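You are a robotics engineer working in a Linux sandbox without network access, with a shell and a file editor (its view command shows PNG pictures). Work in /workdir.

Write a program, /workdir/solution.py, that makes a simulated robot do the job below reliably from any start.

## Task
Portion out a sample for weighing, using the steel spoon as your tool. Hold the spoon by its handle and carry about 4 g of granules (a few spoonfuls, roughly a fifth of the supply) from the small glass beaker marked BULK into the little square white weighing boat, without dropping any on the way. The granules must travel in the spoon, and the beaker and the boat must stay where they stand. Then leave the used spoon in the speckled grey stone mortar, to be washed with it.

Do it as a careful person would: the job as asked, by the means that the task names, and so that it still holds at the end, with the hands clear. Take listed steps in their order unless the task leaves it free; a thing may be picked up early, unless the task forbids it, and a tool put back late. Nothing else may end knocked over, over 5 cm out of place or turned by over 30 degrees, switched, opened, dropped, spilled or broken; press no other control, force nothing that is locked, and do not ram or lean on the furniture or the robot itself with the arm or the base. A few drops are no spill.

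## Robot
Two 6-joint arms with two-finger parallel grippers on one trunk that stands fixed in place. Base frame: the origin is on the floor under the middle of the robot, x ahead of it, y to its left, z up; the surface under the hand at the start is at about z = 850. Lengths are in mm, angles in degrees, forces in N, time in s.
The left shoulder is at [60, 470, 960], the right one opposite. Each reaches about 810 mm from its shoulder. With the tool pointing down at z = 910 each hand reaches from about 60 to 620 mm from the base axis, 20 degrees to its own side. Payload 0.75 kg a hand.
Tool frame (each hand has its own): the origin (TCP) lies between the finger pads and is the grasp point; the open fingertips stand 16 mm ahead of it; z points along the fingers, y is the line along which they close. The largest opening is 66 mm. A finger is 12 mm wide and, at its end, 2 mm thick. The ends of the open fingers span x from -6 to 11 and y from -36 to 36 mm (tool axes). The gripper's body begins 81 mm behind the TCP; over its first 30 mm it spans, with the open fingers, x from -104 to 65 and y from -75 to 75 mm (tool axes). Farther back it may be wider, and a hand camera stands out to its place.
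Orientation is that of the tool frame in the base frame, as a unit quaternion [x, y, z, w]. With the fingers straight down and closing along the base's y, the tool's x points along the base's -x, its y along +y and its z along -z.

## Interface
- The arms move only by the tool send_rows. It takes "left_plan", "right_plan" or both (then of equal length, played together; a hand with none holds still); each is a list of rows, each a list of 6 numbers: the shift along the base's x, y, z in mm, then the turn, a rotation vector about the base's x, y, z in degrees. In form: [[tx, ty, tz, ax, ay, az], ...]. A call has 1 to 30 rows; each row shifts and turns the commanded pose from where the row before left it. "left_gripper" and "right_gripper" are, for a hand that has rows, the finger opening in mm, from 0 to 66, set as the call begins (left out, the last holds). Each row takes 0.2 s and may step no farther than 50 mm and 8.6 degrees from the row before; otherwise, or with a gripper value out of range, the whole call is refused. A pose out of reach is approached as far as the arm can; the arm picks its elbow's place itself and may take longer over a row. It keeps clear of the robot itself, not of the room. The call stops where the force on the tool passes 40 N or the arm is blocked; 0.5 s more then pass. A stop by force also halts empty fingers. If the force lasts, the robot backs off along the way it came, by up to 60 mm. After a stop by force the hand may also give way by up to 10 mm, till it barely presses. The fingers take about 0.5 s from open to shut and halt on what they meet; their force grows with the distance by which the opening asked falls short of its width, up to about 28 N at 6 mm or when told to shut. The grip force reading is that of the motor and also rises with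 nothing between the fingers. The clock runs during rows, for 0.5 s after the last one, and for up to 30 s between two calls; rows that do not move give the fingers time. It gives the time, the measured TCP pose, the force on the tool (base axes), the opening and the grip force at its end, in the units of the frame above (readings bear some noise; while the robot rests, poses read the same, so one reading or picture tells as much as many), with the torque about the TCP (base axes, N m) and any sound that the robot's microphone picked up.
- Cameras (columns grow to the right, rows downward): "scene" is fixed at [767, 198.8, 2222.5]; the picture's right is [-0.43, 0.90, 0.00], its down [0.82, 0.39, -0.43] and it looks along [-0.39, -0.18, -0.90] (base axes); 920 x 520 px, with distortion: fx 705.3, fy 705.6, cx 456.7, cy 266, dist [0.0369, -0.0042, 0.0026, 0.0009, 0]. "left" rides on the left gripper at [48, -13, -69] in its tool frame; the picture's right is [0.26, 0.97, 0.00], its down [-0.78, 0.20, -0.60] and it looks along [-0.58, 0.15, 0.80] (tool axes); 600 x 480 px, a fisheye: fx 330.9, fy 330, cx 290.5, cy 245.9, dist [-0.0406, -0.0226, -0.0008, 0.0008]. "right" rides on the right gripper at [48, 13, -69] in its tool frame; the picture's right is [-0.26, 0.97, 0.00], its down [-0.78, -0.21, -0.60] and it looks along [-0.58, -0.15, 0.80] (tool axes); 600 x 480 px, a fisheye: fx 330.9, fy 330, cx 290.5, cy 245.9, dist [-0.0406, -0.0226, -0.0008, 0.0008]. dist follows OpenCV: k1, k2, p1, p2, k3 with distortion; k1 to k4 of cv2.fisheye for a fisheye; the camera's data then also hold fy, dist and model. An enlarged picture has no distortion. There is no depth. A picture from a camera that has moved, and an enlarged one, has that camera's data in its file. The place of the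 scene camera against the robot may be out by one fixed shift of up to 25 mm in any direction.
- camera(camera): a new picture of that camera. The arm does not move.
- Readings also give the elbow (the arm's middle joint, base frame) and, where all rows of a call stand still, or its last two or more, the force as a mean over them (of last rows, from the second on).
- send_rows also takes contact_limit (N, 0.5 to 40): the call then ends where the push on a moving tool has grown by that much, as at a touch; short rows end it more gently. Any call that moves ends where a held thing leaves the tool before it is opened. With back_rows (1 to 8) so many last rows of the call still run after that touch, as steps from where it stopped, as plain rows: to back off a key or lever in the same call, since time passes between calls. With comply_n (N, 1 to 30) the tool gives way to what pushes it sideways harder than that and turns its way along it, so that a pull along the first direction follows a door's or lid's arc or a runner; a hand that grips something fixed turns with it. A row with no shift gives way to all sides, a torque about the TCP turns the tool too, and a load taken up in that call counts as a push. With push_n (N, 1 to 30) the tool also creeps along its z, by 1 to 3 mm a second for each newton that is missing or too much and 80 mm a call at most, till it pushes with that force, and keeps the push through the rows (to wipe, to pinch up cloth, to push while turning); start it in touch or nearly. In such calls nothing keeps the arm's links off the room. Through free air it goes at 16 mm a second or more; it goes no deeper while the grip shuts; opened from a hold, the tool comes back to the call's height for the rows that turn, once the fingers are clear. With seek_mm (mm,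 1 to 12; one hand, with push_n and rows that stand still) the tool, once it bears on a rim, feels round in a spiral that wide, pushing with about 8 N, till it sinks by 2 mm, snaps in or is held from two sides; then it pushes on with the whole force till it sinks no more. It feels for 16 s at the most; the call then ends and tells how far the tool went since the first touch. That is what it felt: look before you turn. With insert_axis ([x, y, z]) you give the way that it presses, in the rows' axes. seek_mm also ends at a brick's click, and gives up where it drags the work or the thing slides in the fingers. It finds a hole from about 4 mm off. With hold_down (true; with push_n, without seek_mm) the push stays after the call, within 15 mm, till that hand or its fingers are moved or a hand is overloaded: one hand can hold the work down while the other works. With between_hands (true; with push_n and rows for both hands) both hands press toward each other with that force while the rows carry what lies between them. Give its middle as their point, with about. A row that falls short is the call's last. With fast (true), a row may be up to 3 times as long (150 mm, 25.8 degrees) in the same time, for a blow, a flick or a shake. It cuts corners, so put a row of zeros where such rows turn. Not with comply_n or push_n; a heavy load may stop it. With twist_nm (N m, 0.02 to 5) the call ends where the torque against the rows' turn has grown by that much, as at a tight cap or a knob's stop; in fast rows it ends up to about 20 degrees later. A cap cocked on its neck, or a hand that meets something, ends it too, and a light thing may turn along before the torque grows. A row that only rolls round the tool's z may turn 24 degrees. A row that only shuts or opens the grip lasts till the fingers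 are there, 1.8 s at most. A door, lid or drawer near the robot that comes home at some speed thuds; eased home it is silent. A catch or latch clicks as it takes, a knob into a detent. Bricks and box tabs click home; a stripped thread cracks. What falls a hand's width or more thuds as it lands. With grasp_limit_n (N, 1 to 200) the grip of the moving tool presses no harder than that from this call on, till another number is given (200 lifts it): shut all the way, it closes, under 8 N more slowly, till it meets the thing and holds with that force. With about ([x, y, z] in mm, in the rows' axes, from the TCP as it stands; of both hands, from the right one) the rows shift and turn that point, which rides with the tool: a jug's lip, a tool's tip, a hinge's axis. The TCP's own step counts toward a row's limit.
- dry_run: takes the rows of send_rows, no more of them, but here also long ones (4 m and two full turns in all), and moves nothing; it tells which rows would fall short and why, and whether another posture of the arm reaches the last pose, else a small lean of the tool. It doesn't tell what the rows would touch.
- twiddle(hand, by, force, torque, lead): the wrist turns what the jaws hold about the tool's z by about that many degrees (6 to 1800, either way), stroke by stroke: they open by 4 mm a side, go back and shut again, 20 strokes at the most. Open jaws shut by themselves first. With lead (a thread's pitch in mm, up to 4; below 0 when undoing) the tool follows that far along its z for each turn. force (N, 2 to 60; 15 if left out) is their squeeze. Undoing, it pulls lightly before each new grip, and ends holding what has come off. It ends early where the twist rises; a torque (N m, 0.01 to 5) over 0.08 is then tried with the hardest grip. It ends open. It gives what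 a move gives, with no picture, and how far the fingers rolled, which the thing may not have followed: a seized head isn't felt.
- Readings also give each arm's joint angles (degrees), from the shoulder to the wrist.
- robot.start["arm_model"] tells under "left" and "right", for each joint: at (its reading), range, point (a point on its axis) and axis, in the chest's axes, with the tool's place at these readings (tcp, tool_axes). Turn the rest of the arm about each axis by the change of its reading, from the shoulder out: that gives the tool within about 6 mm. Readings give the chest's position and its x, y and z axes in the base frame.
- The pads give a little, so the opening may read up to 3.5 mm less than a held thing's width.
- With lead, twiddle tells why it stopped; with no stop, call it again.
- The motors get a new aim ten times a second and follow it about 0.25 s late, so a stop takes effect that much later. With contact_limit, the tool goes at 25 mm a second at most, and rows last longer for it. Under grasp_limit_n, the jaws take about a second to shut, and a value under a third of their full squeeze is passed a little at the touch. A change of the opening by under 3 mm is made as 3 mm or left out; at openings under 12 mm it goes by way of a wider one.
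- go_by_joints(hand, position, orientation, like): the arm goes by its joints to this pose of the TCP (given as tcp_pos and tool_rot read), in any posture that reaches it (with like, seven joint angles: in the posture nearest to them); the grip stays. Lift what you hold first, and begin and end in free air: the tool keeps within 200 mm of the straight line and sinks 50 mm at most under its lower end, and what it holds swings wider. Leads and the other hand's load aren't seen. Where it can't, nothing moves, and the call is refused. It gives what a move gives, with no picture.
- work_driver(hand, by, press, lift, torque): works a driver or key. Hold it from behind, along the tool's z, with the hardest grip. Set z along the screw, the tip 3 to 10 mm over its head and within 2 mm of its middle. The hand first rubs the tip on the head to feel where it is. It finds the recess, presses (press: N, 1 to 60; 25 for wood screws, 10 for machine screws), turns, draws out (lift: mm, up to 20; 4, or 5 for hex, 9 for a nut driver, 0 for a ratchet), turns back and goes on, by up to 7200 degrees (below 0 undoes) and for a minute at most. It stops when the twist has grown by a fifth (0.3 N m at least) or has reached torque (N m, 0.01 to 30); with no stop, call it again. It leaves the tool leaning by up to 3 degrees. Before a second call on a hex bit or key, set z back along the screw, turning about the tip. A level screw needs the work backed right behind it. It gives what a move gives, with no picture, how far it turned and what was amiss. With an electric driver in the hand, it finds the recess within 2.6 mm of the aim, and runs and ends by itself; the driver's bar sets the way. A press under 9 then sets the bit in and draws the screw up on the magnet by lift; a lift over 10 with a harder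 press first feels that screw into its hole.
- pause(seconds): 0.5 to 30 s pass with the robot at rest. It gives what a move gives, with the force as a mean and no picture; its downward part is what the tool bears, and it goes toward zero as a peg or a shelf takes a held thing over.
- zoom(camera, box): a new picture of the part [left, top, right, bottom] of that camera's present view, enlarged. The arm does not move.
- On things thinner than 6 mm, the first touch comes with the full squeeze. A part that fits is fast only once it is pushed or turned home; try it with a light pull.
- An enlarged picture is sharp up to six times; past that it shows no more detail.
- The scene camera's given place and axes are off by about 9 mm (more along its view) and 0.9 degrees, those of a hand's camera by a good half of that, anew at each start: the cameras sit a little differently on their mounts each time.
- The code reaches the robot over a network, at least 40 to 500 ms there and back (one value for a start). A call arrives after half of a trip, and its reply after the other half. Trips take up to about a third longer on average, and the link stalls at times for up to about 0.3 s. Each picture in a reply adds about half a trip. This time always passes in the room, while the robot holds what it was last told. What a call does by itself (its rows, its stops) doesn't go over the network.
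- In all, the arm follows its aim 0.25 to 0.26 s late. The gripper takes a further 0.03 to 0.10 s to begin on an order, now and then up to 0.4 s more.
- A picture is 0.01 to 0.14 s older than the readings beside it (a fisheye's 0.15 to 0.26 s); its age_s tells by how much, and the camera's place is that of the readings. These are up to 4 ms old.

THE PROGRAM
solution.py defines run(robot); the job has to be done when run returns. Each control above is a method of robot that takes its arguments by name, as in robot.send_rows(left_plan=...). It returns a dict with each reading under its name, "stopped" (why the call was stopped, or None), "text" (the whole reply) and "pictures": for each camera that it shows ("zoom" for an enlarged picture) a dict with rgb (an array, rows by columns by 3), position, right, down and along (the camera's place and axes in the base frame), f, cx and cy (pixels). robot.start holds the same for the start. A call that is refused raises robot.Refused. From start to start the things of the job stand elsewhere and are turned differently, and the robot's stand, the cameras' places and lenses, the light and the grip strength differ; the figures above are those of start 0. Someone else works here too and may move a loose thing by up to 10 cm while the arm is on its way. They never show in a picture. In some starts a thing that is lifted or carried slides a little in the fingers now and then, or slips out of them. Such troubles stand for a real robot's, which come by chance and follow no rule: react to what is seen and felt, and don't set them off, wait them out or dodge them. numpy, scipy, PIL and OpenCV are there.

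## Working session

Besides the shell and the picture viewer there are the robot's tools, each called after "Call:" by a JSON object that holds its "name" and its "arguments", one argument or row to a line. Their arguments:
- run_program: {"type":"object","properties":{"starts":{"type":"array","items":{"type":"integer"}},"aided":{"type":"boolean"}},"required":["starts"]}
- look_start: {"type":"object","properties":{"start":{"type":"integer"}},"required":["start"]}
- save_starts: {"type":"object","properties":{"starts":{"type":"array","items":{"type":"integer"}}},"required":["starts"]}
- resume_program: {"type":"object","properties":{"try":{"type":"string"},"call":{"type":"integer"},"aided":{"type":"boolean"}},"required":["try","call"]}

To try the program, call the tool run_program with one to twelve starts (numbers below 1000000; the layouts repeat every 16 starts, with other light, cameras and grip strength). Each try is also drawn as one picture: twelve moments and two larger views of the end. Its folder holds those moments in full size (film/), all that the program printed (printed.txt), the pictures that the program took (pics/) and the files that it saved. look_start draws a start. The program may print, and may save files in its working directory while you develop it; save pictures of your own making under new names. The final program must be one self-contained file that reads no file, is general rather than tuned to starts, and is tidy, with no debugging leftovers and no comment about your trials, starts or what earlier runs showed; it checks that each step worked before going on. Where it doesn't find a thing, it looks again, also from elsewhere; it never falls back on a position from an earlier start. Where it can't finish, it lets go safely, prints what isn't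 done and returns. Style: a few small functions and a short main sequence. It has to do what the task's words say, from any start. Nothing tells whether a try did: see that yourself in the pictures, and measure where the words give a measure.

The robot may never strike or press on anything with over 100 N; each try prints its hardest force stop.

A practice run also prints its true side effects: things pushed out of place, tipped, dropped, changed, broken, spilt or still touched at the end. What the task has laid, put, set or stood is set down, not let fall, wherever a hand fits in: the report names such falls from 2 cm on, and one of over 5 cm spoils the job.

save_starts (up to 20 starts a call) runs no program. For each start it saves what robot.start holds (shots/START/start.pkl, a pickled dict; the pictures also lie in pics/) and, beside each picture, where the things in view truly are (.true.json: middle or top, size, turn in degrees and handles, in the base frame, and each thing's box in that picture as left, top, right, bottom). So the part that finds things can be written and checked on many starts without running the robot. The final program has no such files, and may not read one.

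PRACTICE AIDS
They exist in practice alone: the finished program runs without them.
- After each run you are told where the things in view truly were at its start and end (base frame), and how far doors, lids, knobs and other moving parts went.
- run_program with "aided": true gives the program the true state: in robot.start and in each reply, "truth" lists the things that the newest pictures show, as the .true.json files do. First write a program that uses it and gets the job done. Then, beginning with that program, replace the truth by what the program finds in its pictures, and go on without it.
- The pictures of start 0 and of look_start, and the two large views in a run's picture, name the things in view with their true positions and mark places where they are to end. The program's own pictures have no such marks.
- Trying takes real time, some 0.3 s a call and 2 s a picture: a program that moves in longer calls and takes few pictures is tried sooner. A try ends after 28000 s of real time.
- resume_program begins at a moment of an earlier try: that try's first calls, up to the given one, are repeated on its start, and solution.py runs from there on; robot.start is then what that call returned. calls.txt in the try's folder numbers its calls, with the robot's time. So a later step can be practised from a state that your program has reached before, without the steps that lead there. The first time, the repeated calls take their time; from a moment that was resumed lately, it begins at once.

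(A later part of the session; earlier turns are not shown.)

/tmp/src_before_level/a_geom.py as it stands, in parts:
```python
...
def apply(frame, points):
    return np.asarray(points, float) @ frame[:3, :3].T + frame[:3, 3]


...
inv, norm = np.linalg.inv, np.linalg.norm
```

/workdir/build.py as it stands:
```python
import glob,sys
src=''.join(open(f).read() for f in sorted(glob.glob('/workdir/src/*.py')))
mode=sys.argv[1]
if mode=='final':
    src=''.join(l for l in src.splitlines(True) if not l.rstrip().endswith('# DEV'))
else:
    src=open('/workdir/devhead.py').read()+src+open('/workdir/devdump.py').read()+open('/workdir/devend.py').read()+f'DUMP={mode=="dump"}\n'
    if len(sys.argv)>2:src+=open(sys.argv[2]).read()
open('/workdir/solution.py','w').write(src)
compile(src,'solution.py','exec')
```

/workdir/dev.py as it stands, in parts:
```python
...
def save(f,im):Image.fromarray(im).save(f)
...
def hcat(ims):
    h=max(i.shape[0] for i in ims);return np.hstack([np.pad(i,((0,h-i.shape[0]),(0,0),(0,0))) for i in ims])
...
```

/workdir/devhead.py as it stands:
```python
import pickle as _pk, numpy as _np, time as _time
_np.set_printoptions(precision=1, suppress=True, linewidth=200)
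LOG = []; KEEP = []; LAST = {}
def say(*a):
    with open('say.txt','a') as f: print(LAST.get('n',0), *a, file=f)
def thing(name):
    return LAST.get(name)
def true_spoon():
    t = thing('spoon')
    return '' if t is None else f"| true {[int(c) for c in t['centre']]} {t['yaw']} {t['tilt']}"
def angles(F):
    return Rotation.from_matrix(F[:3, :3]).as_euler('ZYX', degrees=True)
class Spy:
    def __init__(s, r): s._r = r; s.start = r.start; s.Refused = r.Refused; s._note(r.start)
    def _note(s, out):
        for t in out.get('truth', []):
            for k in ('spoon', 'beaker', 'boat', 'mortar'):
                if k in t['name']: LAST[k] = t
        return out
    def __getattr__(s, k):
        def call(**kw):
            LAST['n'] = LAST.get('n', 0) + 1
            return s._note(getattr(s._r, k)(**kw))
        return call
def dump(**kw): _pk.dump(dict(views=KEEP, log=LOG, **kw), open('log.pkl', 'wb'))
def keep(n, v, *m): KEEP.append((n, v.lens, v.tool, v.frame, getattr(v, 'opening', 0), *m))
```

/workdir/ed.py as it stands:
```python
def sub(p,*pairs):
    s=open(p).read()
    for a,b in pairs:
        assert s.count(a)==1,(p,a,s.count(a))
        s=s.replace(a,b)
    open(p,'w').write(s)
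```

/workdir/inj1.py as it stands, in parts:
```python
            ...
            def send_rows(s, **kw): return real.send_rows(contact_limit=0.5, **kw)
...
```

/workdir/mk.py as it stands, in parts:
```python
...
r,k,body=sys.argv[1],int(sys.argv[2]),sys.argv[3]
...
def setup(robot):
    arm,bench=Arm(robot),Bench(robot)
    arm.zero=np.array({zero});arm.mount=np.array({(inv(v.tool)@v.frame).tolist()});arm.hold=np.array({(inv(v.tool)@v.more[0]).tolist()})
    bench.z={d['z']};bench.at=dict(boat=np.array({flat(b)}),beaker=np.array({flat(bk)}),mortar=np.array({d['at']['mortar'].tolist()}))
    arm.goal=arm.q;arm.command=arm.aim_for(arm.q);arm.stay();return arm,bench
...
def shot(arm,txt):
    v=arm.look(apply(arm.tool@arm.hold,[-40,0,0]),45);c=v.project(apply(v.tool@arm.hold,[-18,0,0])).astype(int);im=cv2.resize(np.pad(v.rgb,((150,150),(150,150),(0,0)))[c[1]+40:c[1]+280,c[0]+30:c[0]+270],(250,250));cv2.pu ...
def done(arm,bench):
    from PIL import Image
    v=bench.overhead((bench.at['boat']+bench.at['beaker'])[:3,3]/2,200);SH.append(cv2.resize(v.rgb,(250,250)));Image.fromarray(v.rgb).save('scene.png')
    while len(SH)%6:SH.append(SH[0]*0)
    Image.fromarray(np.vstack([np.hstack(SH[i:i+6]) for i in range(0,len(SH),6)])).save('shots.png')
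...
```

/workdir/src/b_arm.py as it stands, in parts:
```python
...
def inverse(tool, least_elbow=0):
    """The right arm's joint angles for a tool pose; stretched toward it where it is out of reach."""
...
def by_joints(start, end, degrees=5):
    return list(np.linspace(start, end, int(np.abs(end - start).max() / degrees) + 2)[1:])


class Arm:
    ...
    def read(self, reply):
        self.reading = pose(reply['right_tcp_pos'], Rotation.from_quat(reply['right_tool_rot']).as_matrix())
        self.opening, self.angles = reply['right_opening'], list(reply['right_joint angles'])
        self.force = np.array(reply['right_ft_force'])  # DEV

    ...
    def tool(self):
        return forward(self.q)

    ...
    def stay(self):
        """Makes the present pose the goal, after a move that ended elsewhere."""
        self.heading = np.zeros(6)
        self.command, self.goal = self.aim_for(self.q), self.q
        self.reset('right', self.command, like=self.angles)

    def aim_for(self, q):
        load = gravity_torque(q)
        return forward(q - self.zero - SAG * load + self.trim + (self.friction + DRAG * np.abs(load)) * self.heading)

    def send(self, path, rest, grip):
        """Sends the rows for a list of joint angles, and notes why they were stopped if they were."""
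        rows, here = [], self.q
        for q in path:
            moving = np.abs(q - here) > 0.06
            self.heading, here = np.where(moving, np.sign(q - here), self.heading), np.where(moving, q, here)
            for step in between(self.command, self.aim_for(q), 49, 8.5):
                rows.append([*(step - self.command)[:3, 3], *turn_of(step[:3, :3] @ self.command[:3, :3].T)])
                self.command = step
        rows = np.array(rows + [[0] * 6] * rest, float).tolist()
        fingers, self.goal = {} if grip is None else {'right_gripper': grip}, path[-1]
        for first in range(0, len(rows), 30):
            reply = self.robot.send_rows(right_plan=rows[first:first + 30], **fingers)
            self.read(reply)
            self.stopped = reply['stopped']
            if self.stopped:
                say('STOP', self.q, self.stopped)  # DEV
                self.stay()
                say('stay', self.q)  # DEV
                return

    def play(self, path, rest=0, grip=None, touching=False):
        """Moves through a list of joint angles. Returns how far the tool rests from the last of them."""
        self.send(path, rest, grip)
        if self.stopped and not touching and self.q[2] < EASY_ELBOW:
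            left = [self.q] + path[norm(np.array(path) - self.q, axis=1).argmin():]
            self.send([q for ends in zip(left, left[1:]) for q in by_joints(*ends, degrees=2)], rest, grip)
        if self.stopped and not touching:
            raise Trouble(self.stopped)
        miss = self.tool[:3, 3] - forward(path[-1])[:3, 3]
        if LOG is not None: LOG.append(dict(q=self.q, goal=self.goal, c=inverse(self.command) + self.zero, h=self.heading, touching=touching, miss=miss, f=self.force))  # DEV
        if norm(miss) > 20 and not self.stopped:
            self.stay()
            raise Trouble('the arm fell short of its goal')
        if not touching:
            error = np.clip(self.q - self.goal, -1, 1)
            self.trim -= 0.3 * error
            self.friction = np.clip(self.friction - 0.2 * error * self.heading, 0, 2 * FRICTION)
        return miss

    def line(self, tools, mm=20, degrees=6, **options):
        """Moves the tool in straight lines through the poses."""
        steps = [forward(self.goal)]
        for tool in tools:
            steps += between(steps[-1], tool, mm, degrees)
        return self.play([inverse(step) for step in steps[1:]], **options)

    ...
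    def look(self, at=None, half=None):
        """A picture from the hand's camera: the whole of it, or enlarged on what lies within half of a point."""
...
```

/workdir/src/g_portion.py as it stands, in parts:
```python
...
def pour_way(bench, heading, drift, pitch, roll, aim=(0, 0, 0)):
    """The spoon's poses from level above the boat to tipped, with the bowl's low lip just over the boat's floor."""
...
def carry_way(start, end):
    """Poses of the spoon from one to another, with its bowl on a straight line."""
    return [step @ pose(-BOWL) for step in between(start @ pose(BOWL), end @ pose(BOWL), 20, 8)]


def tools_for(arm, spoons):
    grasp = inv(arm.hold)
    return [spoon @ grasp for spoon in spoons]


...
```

View /workdir/v/a.png

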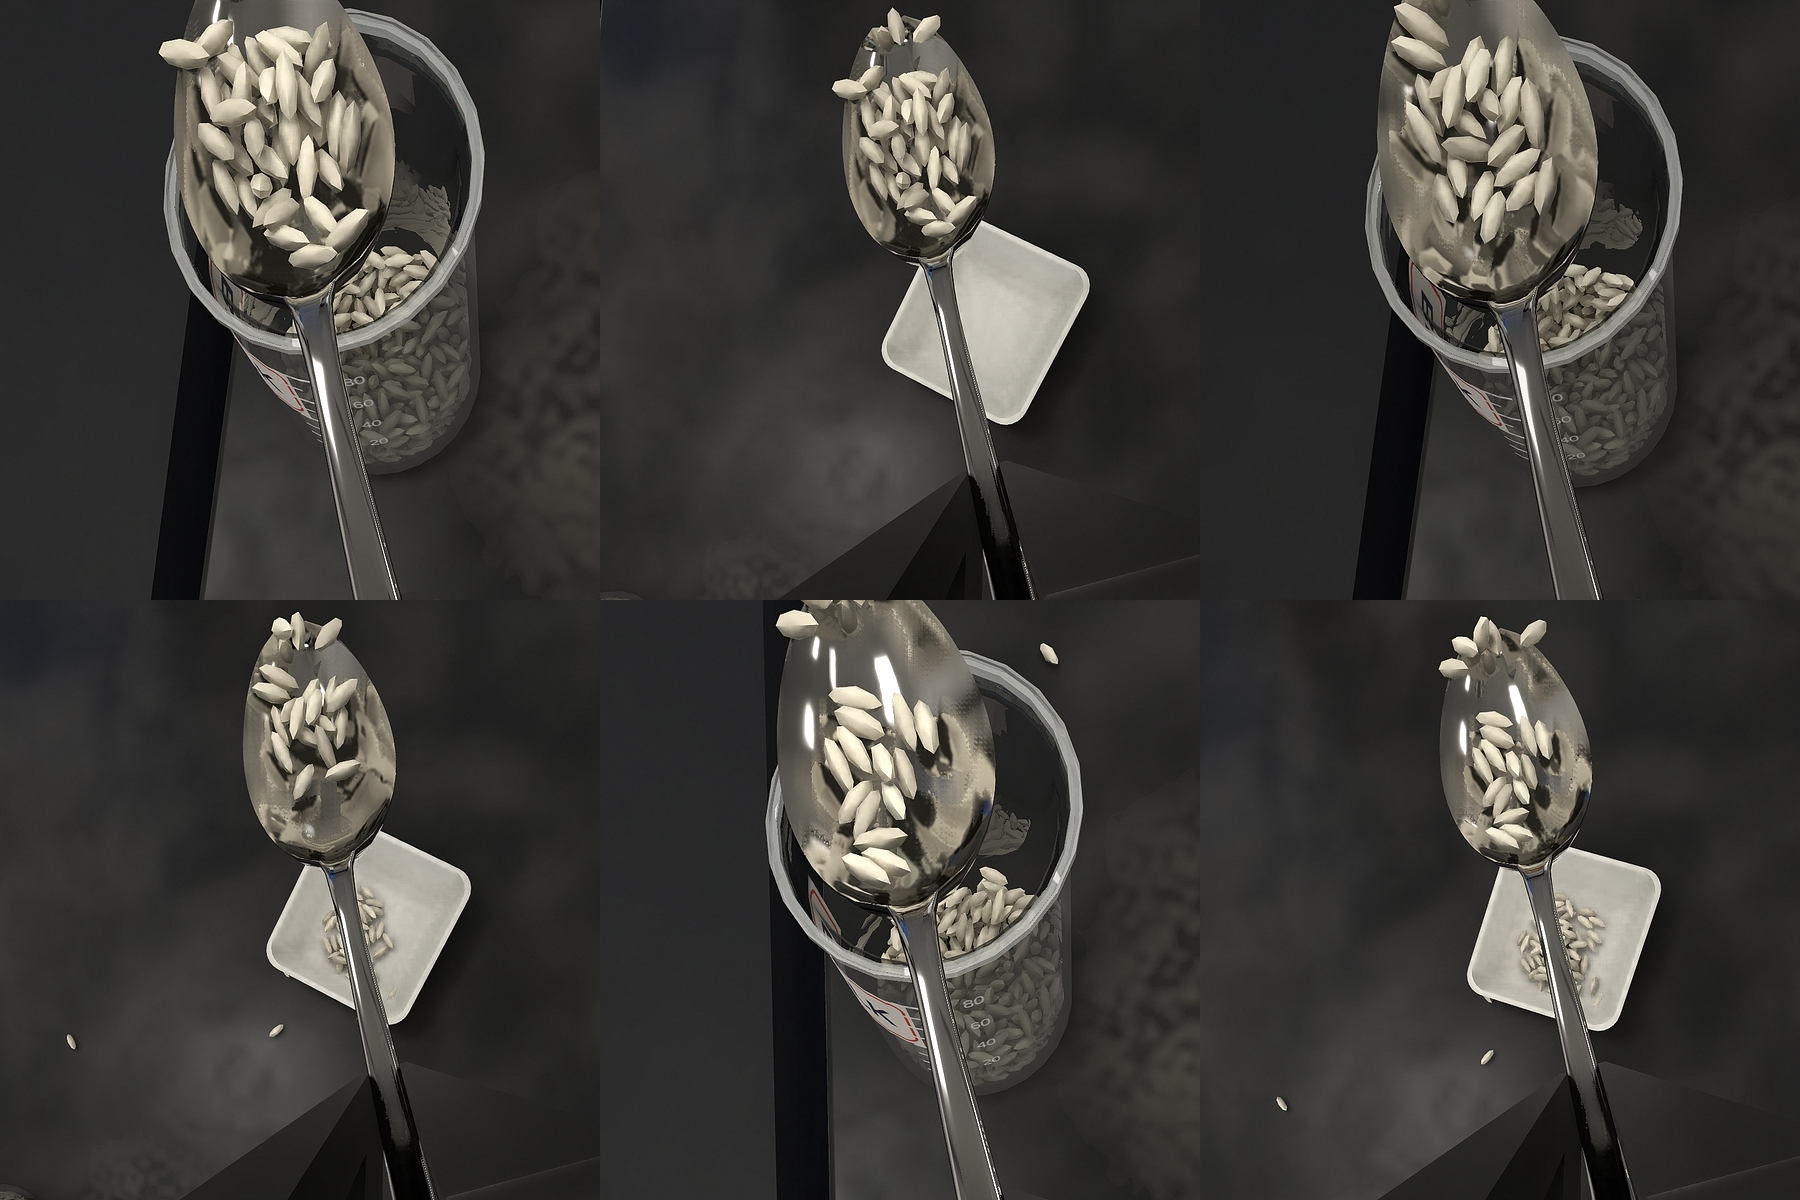

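```bash
cd /workdir && cat > b2.py <<'E'
def begin(robot):
    if 'right' not in robot.start['pictures']:robot.start['pictures']={**robot.camera(camera='right')['pictures'],**robot.camera(camera='scene')['pictures']}
    if 'scene' not in robot.start['pictures']:robot.start['pictures'].update(robot.camera(camera='scene')['pictures'])
    return setup(robot)
def run(robot):
    arm,bench=begin(robot)
    shot(arm,'start')
    for i in range(6):shot(arm,'now')
    for i in range(10):r=robot.pause(seconds=1.0);shot(arm,f'wait {r["right_opening"]}')
    S=arm.tool@arm.hold;W=carry_way(S,pour_way(bench,110,0,80,-90)[0])
    for k in np.array_split(np.arange(len(W)),6):
        arm.line(tools_for(arm,[W[i] for i in k]),mm=10,degrees=3);shot(arm,'carry')
    done(arm,bench)
E
python mk.py 052_start130 1 b2.py
```

```text
(no output)
```

Call:
{"name": "resume_program", "arguments": {
  "try": "052_start130",
  "call": 95,
  "aided": true
}}

```text
start 130: the program ran to its end; ended at 215 s after 43 calls; force stops 0; side effects: scoop is still touched; picture: runs/053_start130/film.png
truly, at the start (base frame, mm): sampling spoon middle [407.0, -250.0, 857.0], turned -123.0 degrees; beaker middle [244.0, -156.0, 886.0], turned -32.0 degrees; weighing boat middle [387.0, -2.0, 858.0], turned 160.0 degrees; mortar middle [267.0, 246.0, 895.0], turned -171.0 degrees; granulate jar cap middle [498.0, -450.0, 927.0], turned -96.0 degrees; granulate jar middle [498.0, -450.0, 891.0], turned -96.0 degrees
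truly, at the end (base frame, mm): sampling spoon middle [406.0, -54.0, 953.0], turned 111.0 degrees; beaker middle [242.0, -151.0, 886.0], turned -33.0 degrees; weighing boat middle [387.0, -2.0, 858.0], turned 160.0 degrees; mortar middle [267.0, 246.0, 895.0], turned -171.0 degrees; test sieve middle [678.0, -22.0, 867.0], turned -90.0 degrees; test sieve middle [678.0, -152.0, 867.0], turned -90.0 degrees; bench towel middle [321.0, 748.0, 851.0], its own corners [[200.0, 899.0, 852.0], [208.0, 601.0, 852.0], [432.0, 602.0, 851.0], [423.0, 899.0, 851.0]], 100% lying open; test sieve middle [678.0, -282.0, 867.0], turned -90.0 degrees; blister pouch middle [528.0, 570.0, 854.0], turned -96.0 degrees; funnel middle [678.0, 148.0, 912.0], turned -90.0 degrees; blister pouch middle [528.0, 680.0, 854.0], turned -91.0 degrees; granulate jar cap middle [498.0, -450.0, 927.0], turned -96.0 degrees; granulate jar middle [498.0, -450.0, 891.0], turned -96.0 degrees; blister pouch middle [528.0, 790.0, 854.0], turned -86.0 degrees
```

View /workdir/runs/053_start130/shots.png

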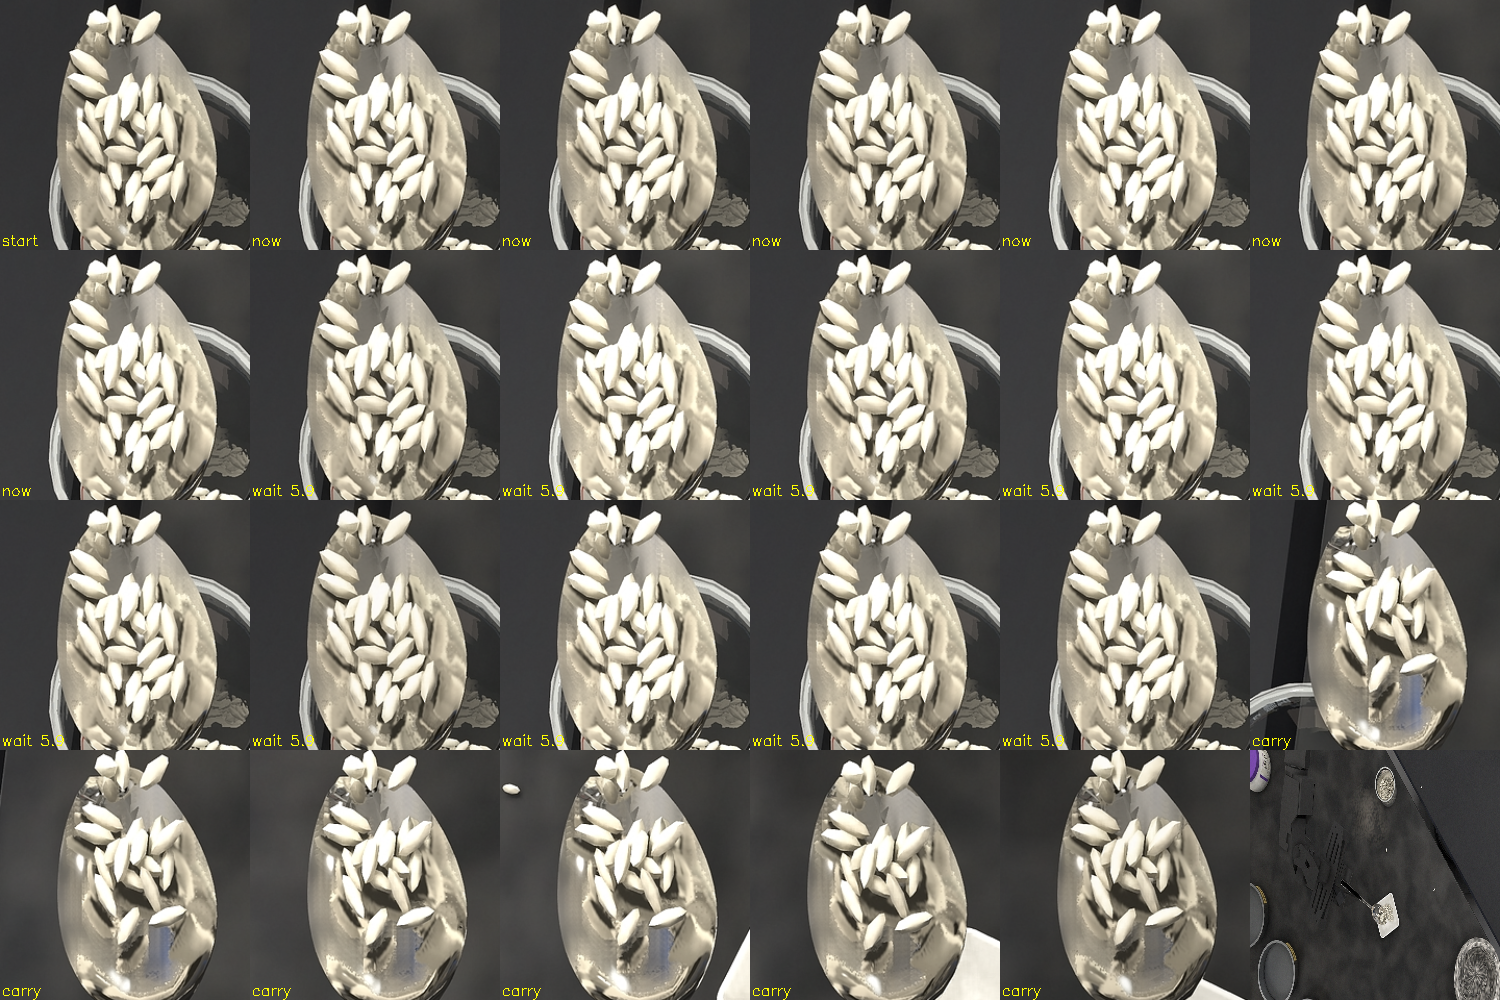

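```bash
cd /workdir && cat > b2.py <<'E'
def begin(robot):
    if 'right' not in robot.start['pictures']:robot.start['pictures']={**robot.camera(camera='right')['pictures'],**robot.camera(camera='scene')['pictures']}
    if 'scene' not in robot.start['pictures']:robot.start['pictures'].update(robot.camera(camera='scene')['pictures'])
    return setup(robot)
def run(robot):
    arm,bench=begin(robot)
    shot(arm,'start')
    S=arm.tool@arm.hold;W=carry_way(S,pour_way(bench,110,0,80,-90)[0]);d=(W[-1]-S)[:3,3];d/=norm(d);p0=arm.reading[:3,3]
    for i in range(10):
        r=robot.send_rows(right_plan=[[*(d*.4),0,0,0]]*4);arm.read(r);shot(arm,f'{(arm.reading[:3,3]-p0).round(1)}')
    arm.stay()
    for k in np.array_split(np.arange(2,len(W)),6):
        arm.line(tools_for(arm,[W[i] for i in k]),mm=10,degrees=3);shot(arm,'carry')
    done(arm,bench)
E
python mk.py 052_start130 1 b2.py
```

```text
(no output)
```

Call:
{"name": "resume_program", "arguments": {
  "try": "052_start130",
  "call": 95
}}

```text
start 130: the program ran to its end; ended at 213 s after 38 calls; force stops 0; side effects: scoop is still touched; picture: runs/054_start130/film.png
truly, at the start (base frame, mm): sampling spoon middle [407.0, -250.0, 857.0], turned -123.0 degrees; beaker middle [244.0, -156.0, 886.0], turned -32.0 degrees; weighing boat middle [387.0, -2.0, 858.0], turned 160.0 degrees; mortar middle [267.0, 246.0, 895.0], turned -171.0 degrees; granulate jar cap middle [498.0, -450.0, 927.0], turned -96.0 degrees; granulate jar middle [498.0, -450.0, 891.0], turned -96.0 degrees
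truly, at the end (base frame, mm): sampling spoon middle [405.0, -53.0, 951.0], turned 111.0 degrees; beaker middle [242.0, -151.0, 886.0], turned -33.0 degrees; weighing boat middle [387.0, -2.0, 858.0], turned 160.0 degrees; mortar middle [267.0, 246.0, 895.0], turned -171.0 degrees; test sieve middle [678.0, -22.0, 867.0], turned -90.0 degrees; test sieve middle [678.0, -152.0, 867.0], turned -90.0 degrees; bench towel middle [321.0, 748.0, 851.0], its own corners [[200.0, 899.0, 852.0], [208.0, 601.0, 852.0], [432.0, 602.0, 851.0], [423.0, 899.0, 851.0]], 100% lying open; test sieve middle [678.0, -282.0, 867.0], turned -90.0 degrees; blister pouch middle [528.0, 570.0, 854.0], turned -96.0 degrees; funnel middle [678.0, 148.0, 912.0], turned -90.0 degrees; blister pouch middle [528.0, 680.0, 854.0], turned -91.0 degrees; granulate jar cap middle [498.0, -450.0, 927.0], turned -96.0 degrees; granulate jar middle [498.0, -450.0, 891.0], turned -96.0 degrees; blister pouch middle [528.0, 790.0, 854.0], turned -86.0 degrees
```

View /workdir/runs/054_start130/shots.png

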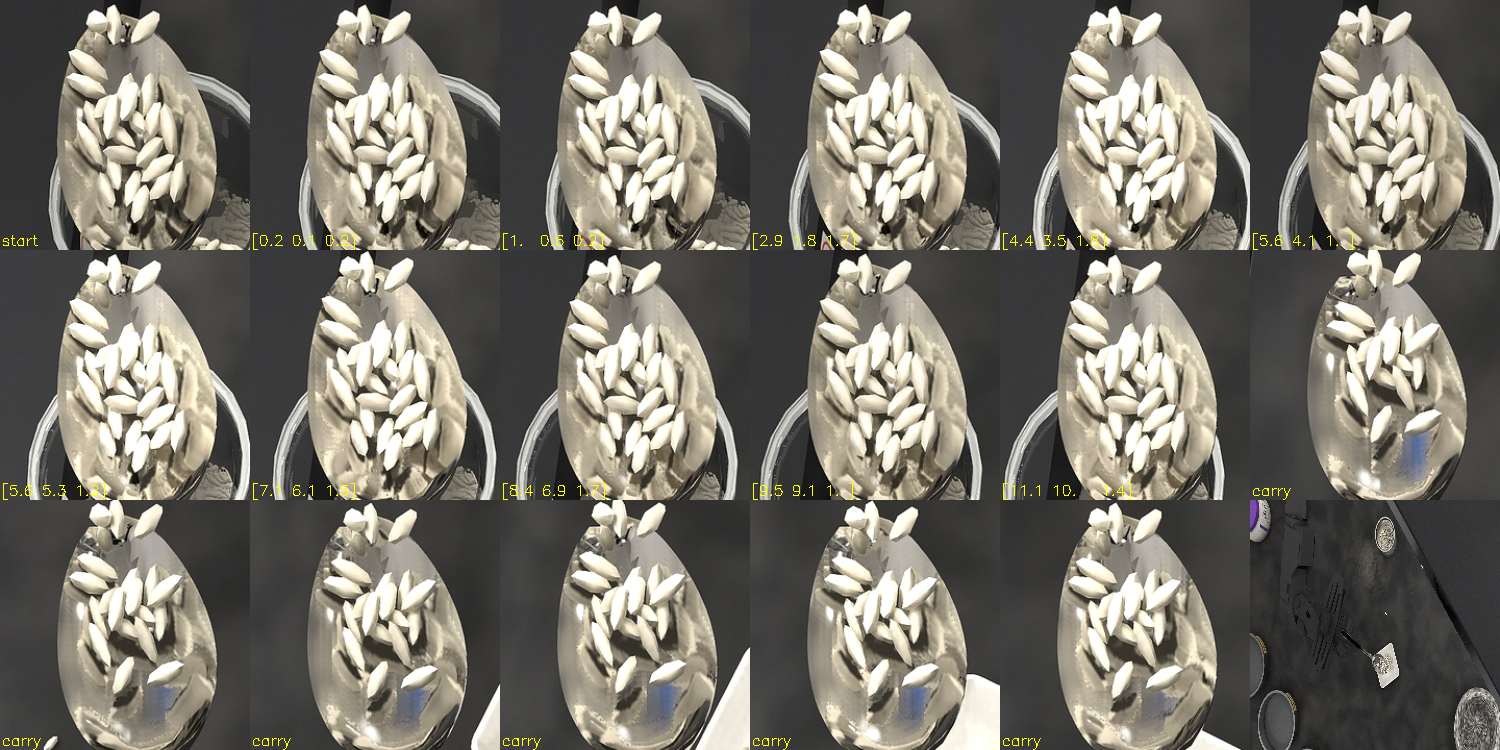

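```bash
cd /workdir && cat > b2.py <<'E'
def begin(robot):
    if 'right' not in robot.start['pictures']:robot.start['pictures']={**robot.camera(camera='right')['pictures'],**robot.camera(camera='scene')['pictures']}
    if 'scene' not in robot.start['pictures']:robot.start['pictures'].update(robot.camera(camera='scene')['pictures'])
    return setup(robot)
def run(robot):
    arm,bench=begin(robot)
    shot(arm,'start')
    S=arm.tool@arm.hold;W=carry_way(S,pour_way(bench,110,0,80,-90)[0]);d=(W[-1]-S)[:3,3];d/=norm(d);p0=arm.reading[:3,3]
    for v,n in [(.5,20)]*6+[(1,15)]*2+[(2,8)]*2+[(3,6),(4,5),(-5,5),(-6,5),(8,4),(-10,4)]:
        r=robot.send_rows(right_plan=[[*(d*v),0,0,0]]*n);arm.read(r);shot(arm,f'{v} {norm(arm.reading[:3,3]-p0).round(1)}')
    done(arm,bench)
E
python mk.py 052_start130 1 b2.py
```

```text
(no output)
```

Call:
{"name": "resume_program", "arguments": {
  "try": "052_start130",
  "call": 95
}}

```text
start 130: the program ran to its end; ended at 239 s after 37 calls; force stops 0; side effects: scoop is still touched; picture: runs/055_start130/film.png
truly, at the start (base frame, mm): sampling spoon middle [407.0, -250.0, 857.0], turned -123.0 degrees; beaker middle [244.0, -156.0, 886.0], turned -32.0 degrees; weighing boat middle [387.0, -2.0, 858.0], turned 160.0 degrees; mortar middle [267.0, 246.0, 895.0], turned -171.0 degrees; granulate jar cap middle [498.0, -450.0, 927.0], turned -96.0 degrees; granulate jar middle [498.0, -450.0, 891.0], turned -96.0 degrees
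truly, at the end (base frame, mm): sampling spoon middle [327.0, -133.0, 941.0], turned 111.0 degrees; beaker middle [242.0, -151.0, 886.0], turned -33.0 degrees; weighing boat middle [387.0, -2.0, 858.0], turned 160.0 degrees; mortar middle [267.0, 246.0, 895.0], turned -171.0 degrees; granulate jar cap middle [498.0, -450.0, 927.0], turned -96.0 degrees; bench towel middle [321.0, 748.0, 851.0], its own corners [[200.0, 899.0, 852.0], [208.0, 601.0, 852.0], [432.0, 602.0, 851.0], [423.0, 899.0, 851.0]], 100% lying open; granulate jar middle [498.0, -450.0, 891.0], turned -96.0 degrees; blister pouch middle [528.0, 570.0, 854.0], turned -96.0 degrees; test sieve middle [678.0, -152.0, 867.0], turned -90.0 degrees; blister pouch middle [528.0, 680.0, 854.0], turned -91.0 degrees; test sieve middle [678.0, -282.0, 867.0], turned -90.0 degrees; test sieve middle [678.0, -22.0, 867.0], turned -90.0 degrees; blister pouch middle [528.0, 790.0, 854.0], turned -86.0 degrees
```

View /workdir/runs/055_start130/shots.png

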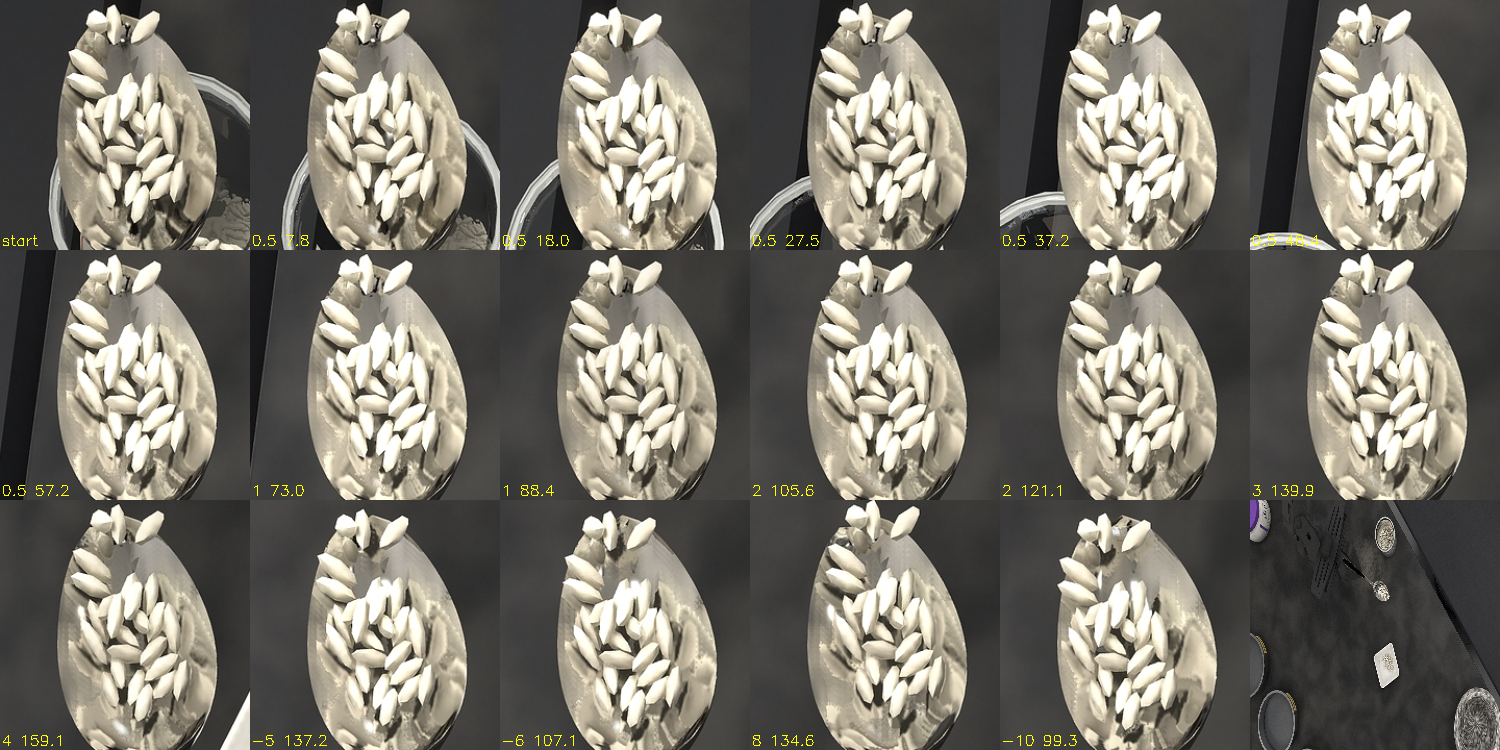

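```bash
cd /workdir && cat > b2.py <<'E'
def begin(robot):
    if 'right' not in robot.start['pictures']:robot.start['pictures']={**robot.camera(camera='right')['pictures'],**robot.camera(camera='scene')['pictures']}
    if 'scene' not in robot.start['pictures']:robot.start['pictures'].update(robot.camera(camera='scene')['pictures'])
    return setup(robot)
def run(robot):
    arm,bench=begin(robot)
    shot(arm,'start')
    S=arm.tool@arm.hold;W=carry_way(S,pour_way(bench,110,0,80,-90)[0]);d=(W[-1]-S)[:3,3];d/=norm(d);p0=arm.reading[:3,3]
    for i in range(8):
        arm.line(tools_for(arm,[W[3] if i%2==0 else S]),mm=(3,3,4,4,5,5,7,7)[i],degrees=3);shot(arm,f'line {angles(arm.tool@arm.hold).round(1)}')
    for i in range(8):
        r=robot.send_rows(right_plan=[[0,0,0,*(S[:3,1]*.2)]]*5);arm.read(r);shot(arm,f'{angles(arm.tool@arm.hold).round(1)}')
    done(arm,bench)
E
python mk.py 052_start130 1 b2.py
```

```text
(no output)
```

Call:
{"name": "resume_program", "arguments": {
  "try": "052_start130",
  "call": 95
}}

```text
start 130: the program ran to its end; ended at 237 s after 37 calls; force stops 0; side effects: scoop is still touched; picture: runs/056_start130/film.png
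truly, at the start (base frame, mm): sampling spoon middle [407.0, -250.0, 857.0], turned -123.0 degrees; beaker middle [244.0, -156.0, 886.0], turned -32.0 degrees; weighing boat middle [387.0, -2.0, 858.0], turned 160.0 degrees; mortar middle [267.0, 246.0, 895.0], turned -171.0 degrees; granulate jar cap middle [498.0, -450.0, 927.0], turned -96.0 degrees; granulate jar middle [498.0, -450.0, 891.0], turned -96.0 degrees
truly, at the end (base frame, mm): sampling spoon middle [262.0, -213.0, 946.0], turned 112.0 degrees; beaker middle [242.0, -151.0, 886.0], turned -33.0 degrees; weighing boat middle [387.0, -2.0, 858.0], turned 160.0 degrees; mortar middle [267.0, 246.0, 895.0], turned -171.0 degrees; granulate jar cap middle [498.0, -450.0, 927.0], turned -96.0 degrees; granulate jar middle [498.0, -450.0, 891.0], turned -96.0 degrees; bench towel middle [321.0, 748.0, 851.0], its own corners [[200.0, 899.0, 852.0], [208.0, 601.0, 852.0], [432.0, 602.0, 851.0], [423.0, 899.0, 851.0]], 100% lying open; blister pouch middle [528.0, 570.0, 854.0], turned -96.0 degrees; blister pouch middle [528.0, 680.0, 854.0], turned -91.0 degrees; blister pouch middle [528.0, 790.0, 854.0], turned -86.0 degrees; test sieve middle [678.0, -282.0, 867.0], turned -90.0 degrees; test sieve middle [678.0, -152.0, 867.0], turned -90.0 degrees
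```

View /workdir/runs/056_start130/shots.png

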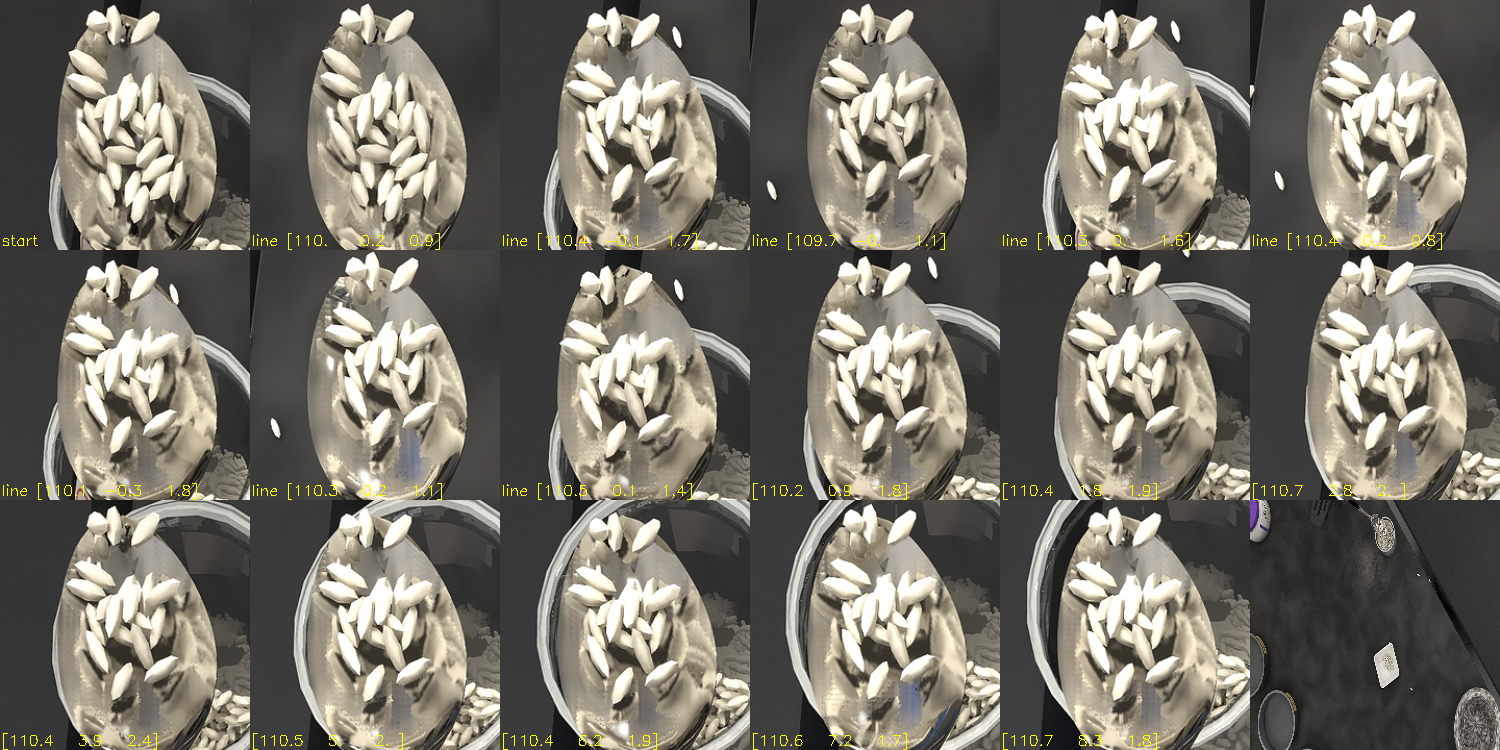

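```bash
cd /workdir && cat > b2.py <<'E'
def begin(robot):
    if 'right' not in robot.start['pictures']:robot.start['pictures']={**robot.camera(camera='right')['pictures'],**robot.camera(camera='scene')['pictures']}
    if 'scene' not in robot.start['pictures']:robot.start['pictures'].update(robot.camera(camera='scene')['pictures'])
    return setup(robot)
def run(robot):
    arm,bench=begin(robot)
    shot(arm,'start')
    from PIL import Image
    Image.fromarray(arm.look(apply(arm.tool@arm.hold,[-22,0,0]),20).rgb).save('close.png')
    S=arm.tool@arm.hold
    for i in range(10):
        r=robot.send_rows(right_plan=[[0,0,0,*(S[:3,1]*.25)]]*6);arm.read(r);shot(arm,f'{angles(arm.tool@arm.hold).round(1)}')
    done(arm,bench)
E
python mk.py 052_start130 1 b2.py
```

```text
(no output)
```

Call:
{"name": "resume_program", "arguments": {
  "try": "052_start130",
  "call": 95
}}

```text
start 130: the program ran to its end; ended at 209 s after 26 calls; force stops 0; side effects: scoop is still touched; picture: runs/057_start130/film.png
truly, at the start (base frame, mm): sampling spoon middle [407.0, -250.0, 857.0], turned -123.0 degrees; beaker middle [244.0, -156.0, 886.0], turned -32.0 degrees; weighing boat middle [387.0, -2.0, 858.0], turned 160.0 degrees; mortar middle [267.0, 246.0, 895.0], turned -171.0 degrees; granulate jar cap middle [498.0, -450.0, 927.0], turned -96.0 degrees; granulate jar middle [498.0, -450.0, 891.0], turned -96.0 degrees
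truly, at the end (base frame, mm): sampling spoon middle [267.0, -214.0, 942.0], turned 112.0 degrees; beaker middle [242.0, -151.0, 886.0], turned -33.0 degrees; weighing boat middle [387.0, -2.0, 858.0], turned 160.0 degrees; mortar middle [267.0, 246.0, 895.0], turned -171.0 degrees; granulate jar cap middle [498.0, -450.0, 927.0], turned -96.0 degrees; granulate jar middle [498.0, -450.0, 891.0], turned -96.0 degrees; bench towel middle [321.0, 748.0, 851.0], its own corners [[200.0, 899.0, 852.0], [208.0, 601.0, 852.0], [432.0, 602.0, 851.0], [423.0, 899.0, 851.0]], 100% lying open; blister pouch middle [528.0, 570.0, 854.0], turned -96.0 degrees; blister pouch middle [528.0, 680.0, 854.0], turned -91.0 degrees; test sieve middle [678.0, -282.0, 867.0], turned -90.0 degrees; blister pouch middle [528.0, 790.0, 854.0], turned -86.0 degrees; test sieve middle [678.0, -152.0, 867.0], turned -90.0 degrees
```

```bash
cd /workdir && python - <<'E'
exec(open('dev.py').read())
save('v/a.png',hcat([np.array(Image.open(f'runs/057_start130/{f}.png')) for f in ('shots','close')]))
E
```

```text
(no output)
```

View /workdir/v/a.png

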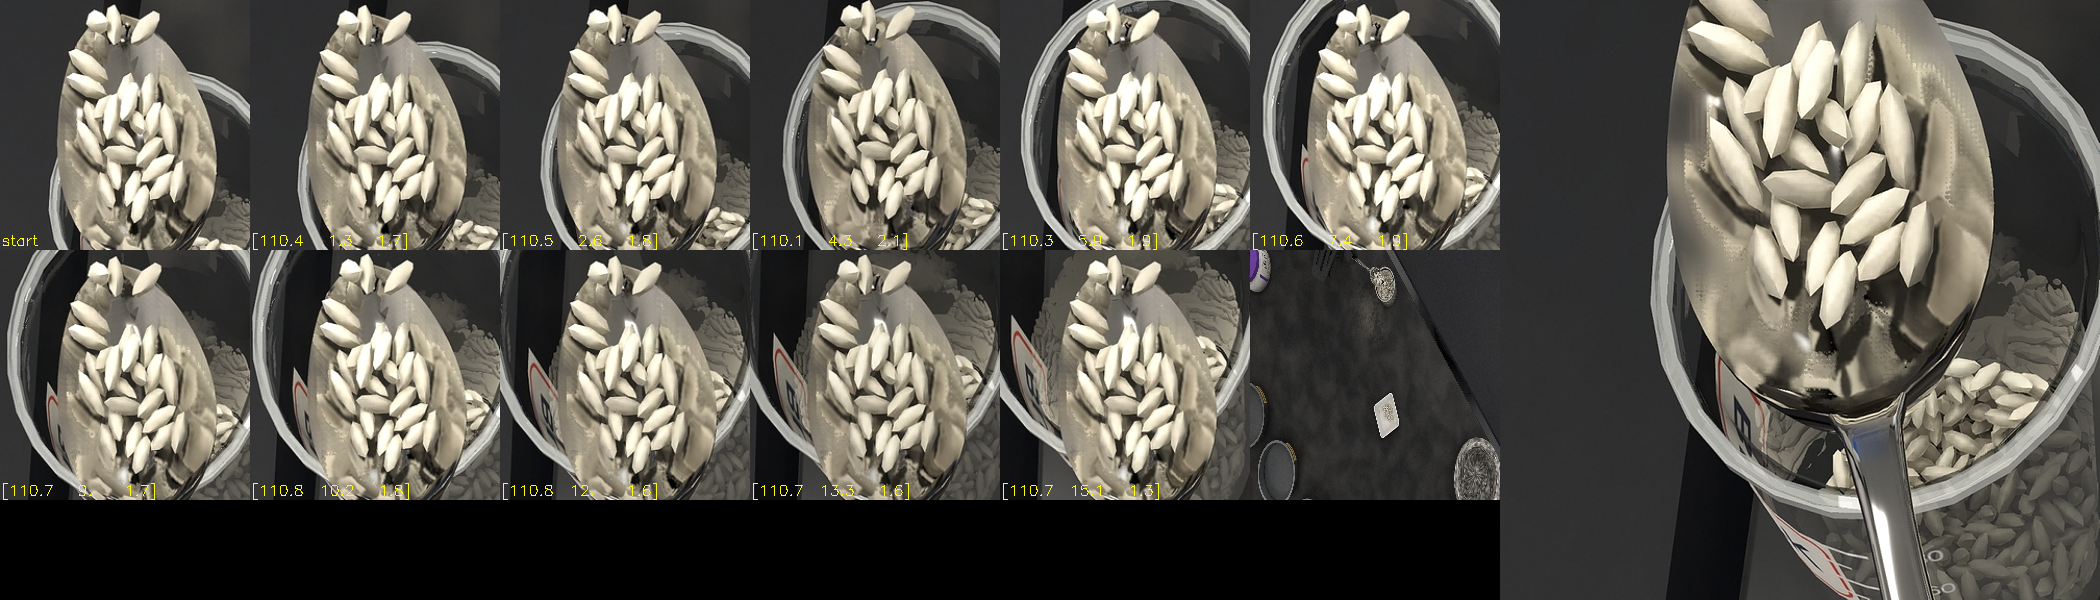

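```bash
cd /workdir && cp -r src src_v1 && python - <<'E'
from ed import sub
sub('src/b_arm.py',
("""    def send(self, path, rest, grip):
        \"\"\"Sends the rows for a list of joint angles, and notes why they were stopped if they were.\"\"\"""",
"""    def send(self, path, rest, grip, pace):
        \"\"\"Sends the rows for a list of joint angles, none longer than pace, and notes what stopped them.\"\"\""""),
("self.aim_for(q), 49, 8.5):","self.aim_for(q), *pace):"),
("def play(self, path, rest=0, grip=None, touching=False):","def play(self, path, rest=0, grip=None, touching=False, pace=(49, 8.5)):"),
("        self.send(path, rest, grip)\n","        self.send(path, rest, grip, pace)\n"),
("by_joints(*ends, degrees=2)], rest, grip)","by_joints(*ends, degrees=2)], rest, grip, pace)"),
("return self.play([inverse(step) for step in steps[1:]], **options)","return self.play([inverse(step) for step in steps[1:]], pace=(1.15 * mm, 1.15 * degrees), **options)"))
E
cat > b2.py <<'E'
def begin(robot):
    if 'right' not in robot.start['pictures']:robot.start['pictures']={**robot.camera(camera='right')['pictures'],**robot.camera(camera='scene')['pictures']}
    if 'scene' not in robot.start['pictures']:robot.start['pictures'].update(robot.camera(camera='scene')['pictures'])
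    return setup(robot)
def run(robot):
    arm,bench=begin(robot)
    shot(arm,'start')
    S=arm.tool@arm.hold;W=carry_way(S,pour_way(bench,110,0,80,-90)[0]);d=(W[-1]-S)[:3,3];d/=norm(d);p0=arm.reading[:3,3]
    for i,mm in enumerate((3,3,3,3,4,4,5,5,6,6,7,7,8,8,10,10)):
        arm.line(tools_for(arm,[W[3] if i%2==0 else S]),mm=mm,degrees=3);shot(arm,f'line {mm}')
    done(arm,bench)
E
python mk.py 052_start130 1 b2.py
```

```text
(no output)
```

Call:
{"name": "resume_program", "arguments": {
  "try": "052_start130",
  "call": 95
}}

```text
start 130: the program ran to its end; ended at 259 s after 37 calls; force stops 0; side effects: scoop is still touched; picture: runs/058_start130/film.png
truly, at the start (base frame, mm): sampling spoon middle [407.0, -250.0, 857.0], turned -123.0 degrees; beaker middle [244.0, -156.0, 886.0], turned -32.0 degrees; weighing boat middle [387.0, -2.0, 858.0], turned 160.0 degrees; mortar middle [267.0, 246.0, 895.0], turned -171.0 degrees; granulate jar cap middle [498.0, -450.0, 927.0], turned -96.0 degrees; granulate jar middle [498.0, -450.0, 891.0], turned -96.0 degrees
truly, at the end (base frame, mm): sampling spoon middle [264.0, -209.0, 951.0], turned 111.0 degrees; beaker middle [242.0, -151.0, 886.0], turned -33.0 degrees; weighing boat middle [387.0, -2.0, 858.0], turned 160.0 degrees; mortar middle [267.0, 246.0, 895.0], turned -171.0 degrees; granulate jar cap middle [498.0, -450.0, 927.0], turned -96.0 degrees; granulate jar middle [498.0, -450.0, 891.0], turned -96.0 degrees; bench towel middle [321.0, 748.0, 851.0], its own corners [[200.0, 899.0, 852.0], [208.0, 601.0, 852.0], [432.0, 602.0, 851.0], [423.0, 899.0, 851.0]], 100% lying open; blister pouch middle [528.0, 570.0, 854.0], turned -96.0 degrees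; blister pouch middle [528.0, 680.0, 854.0], turned -91.0 degrees; test sieve middle [678.0, -282.0, 867.0], turned -90.0 degrees; blister pouch middle [528.0, 790.0, 854.0], turned -86.0 degrees; test sieve middle [678.0, -152.0, 867.0], turned -90.0 degrees
```

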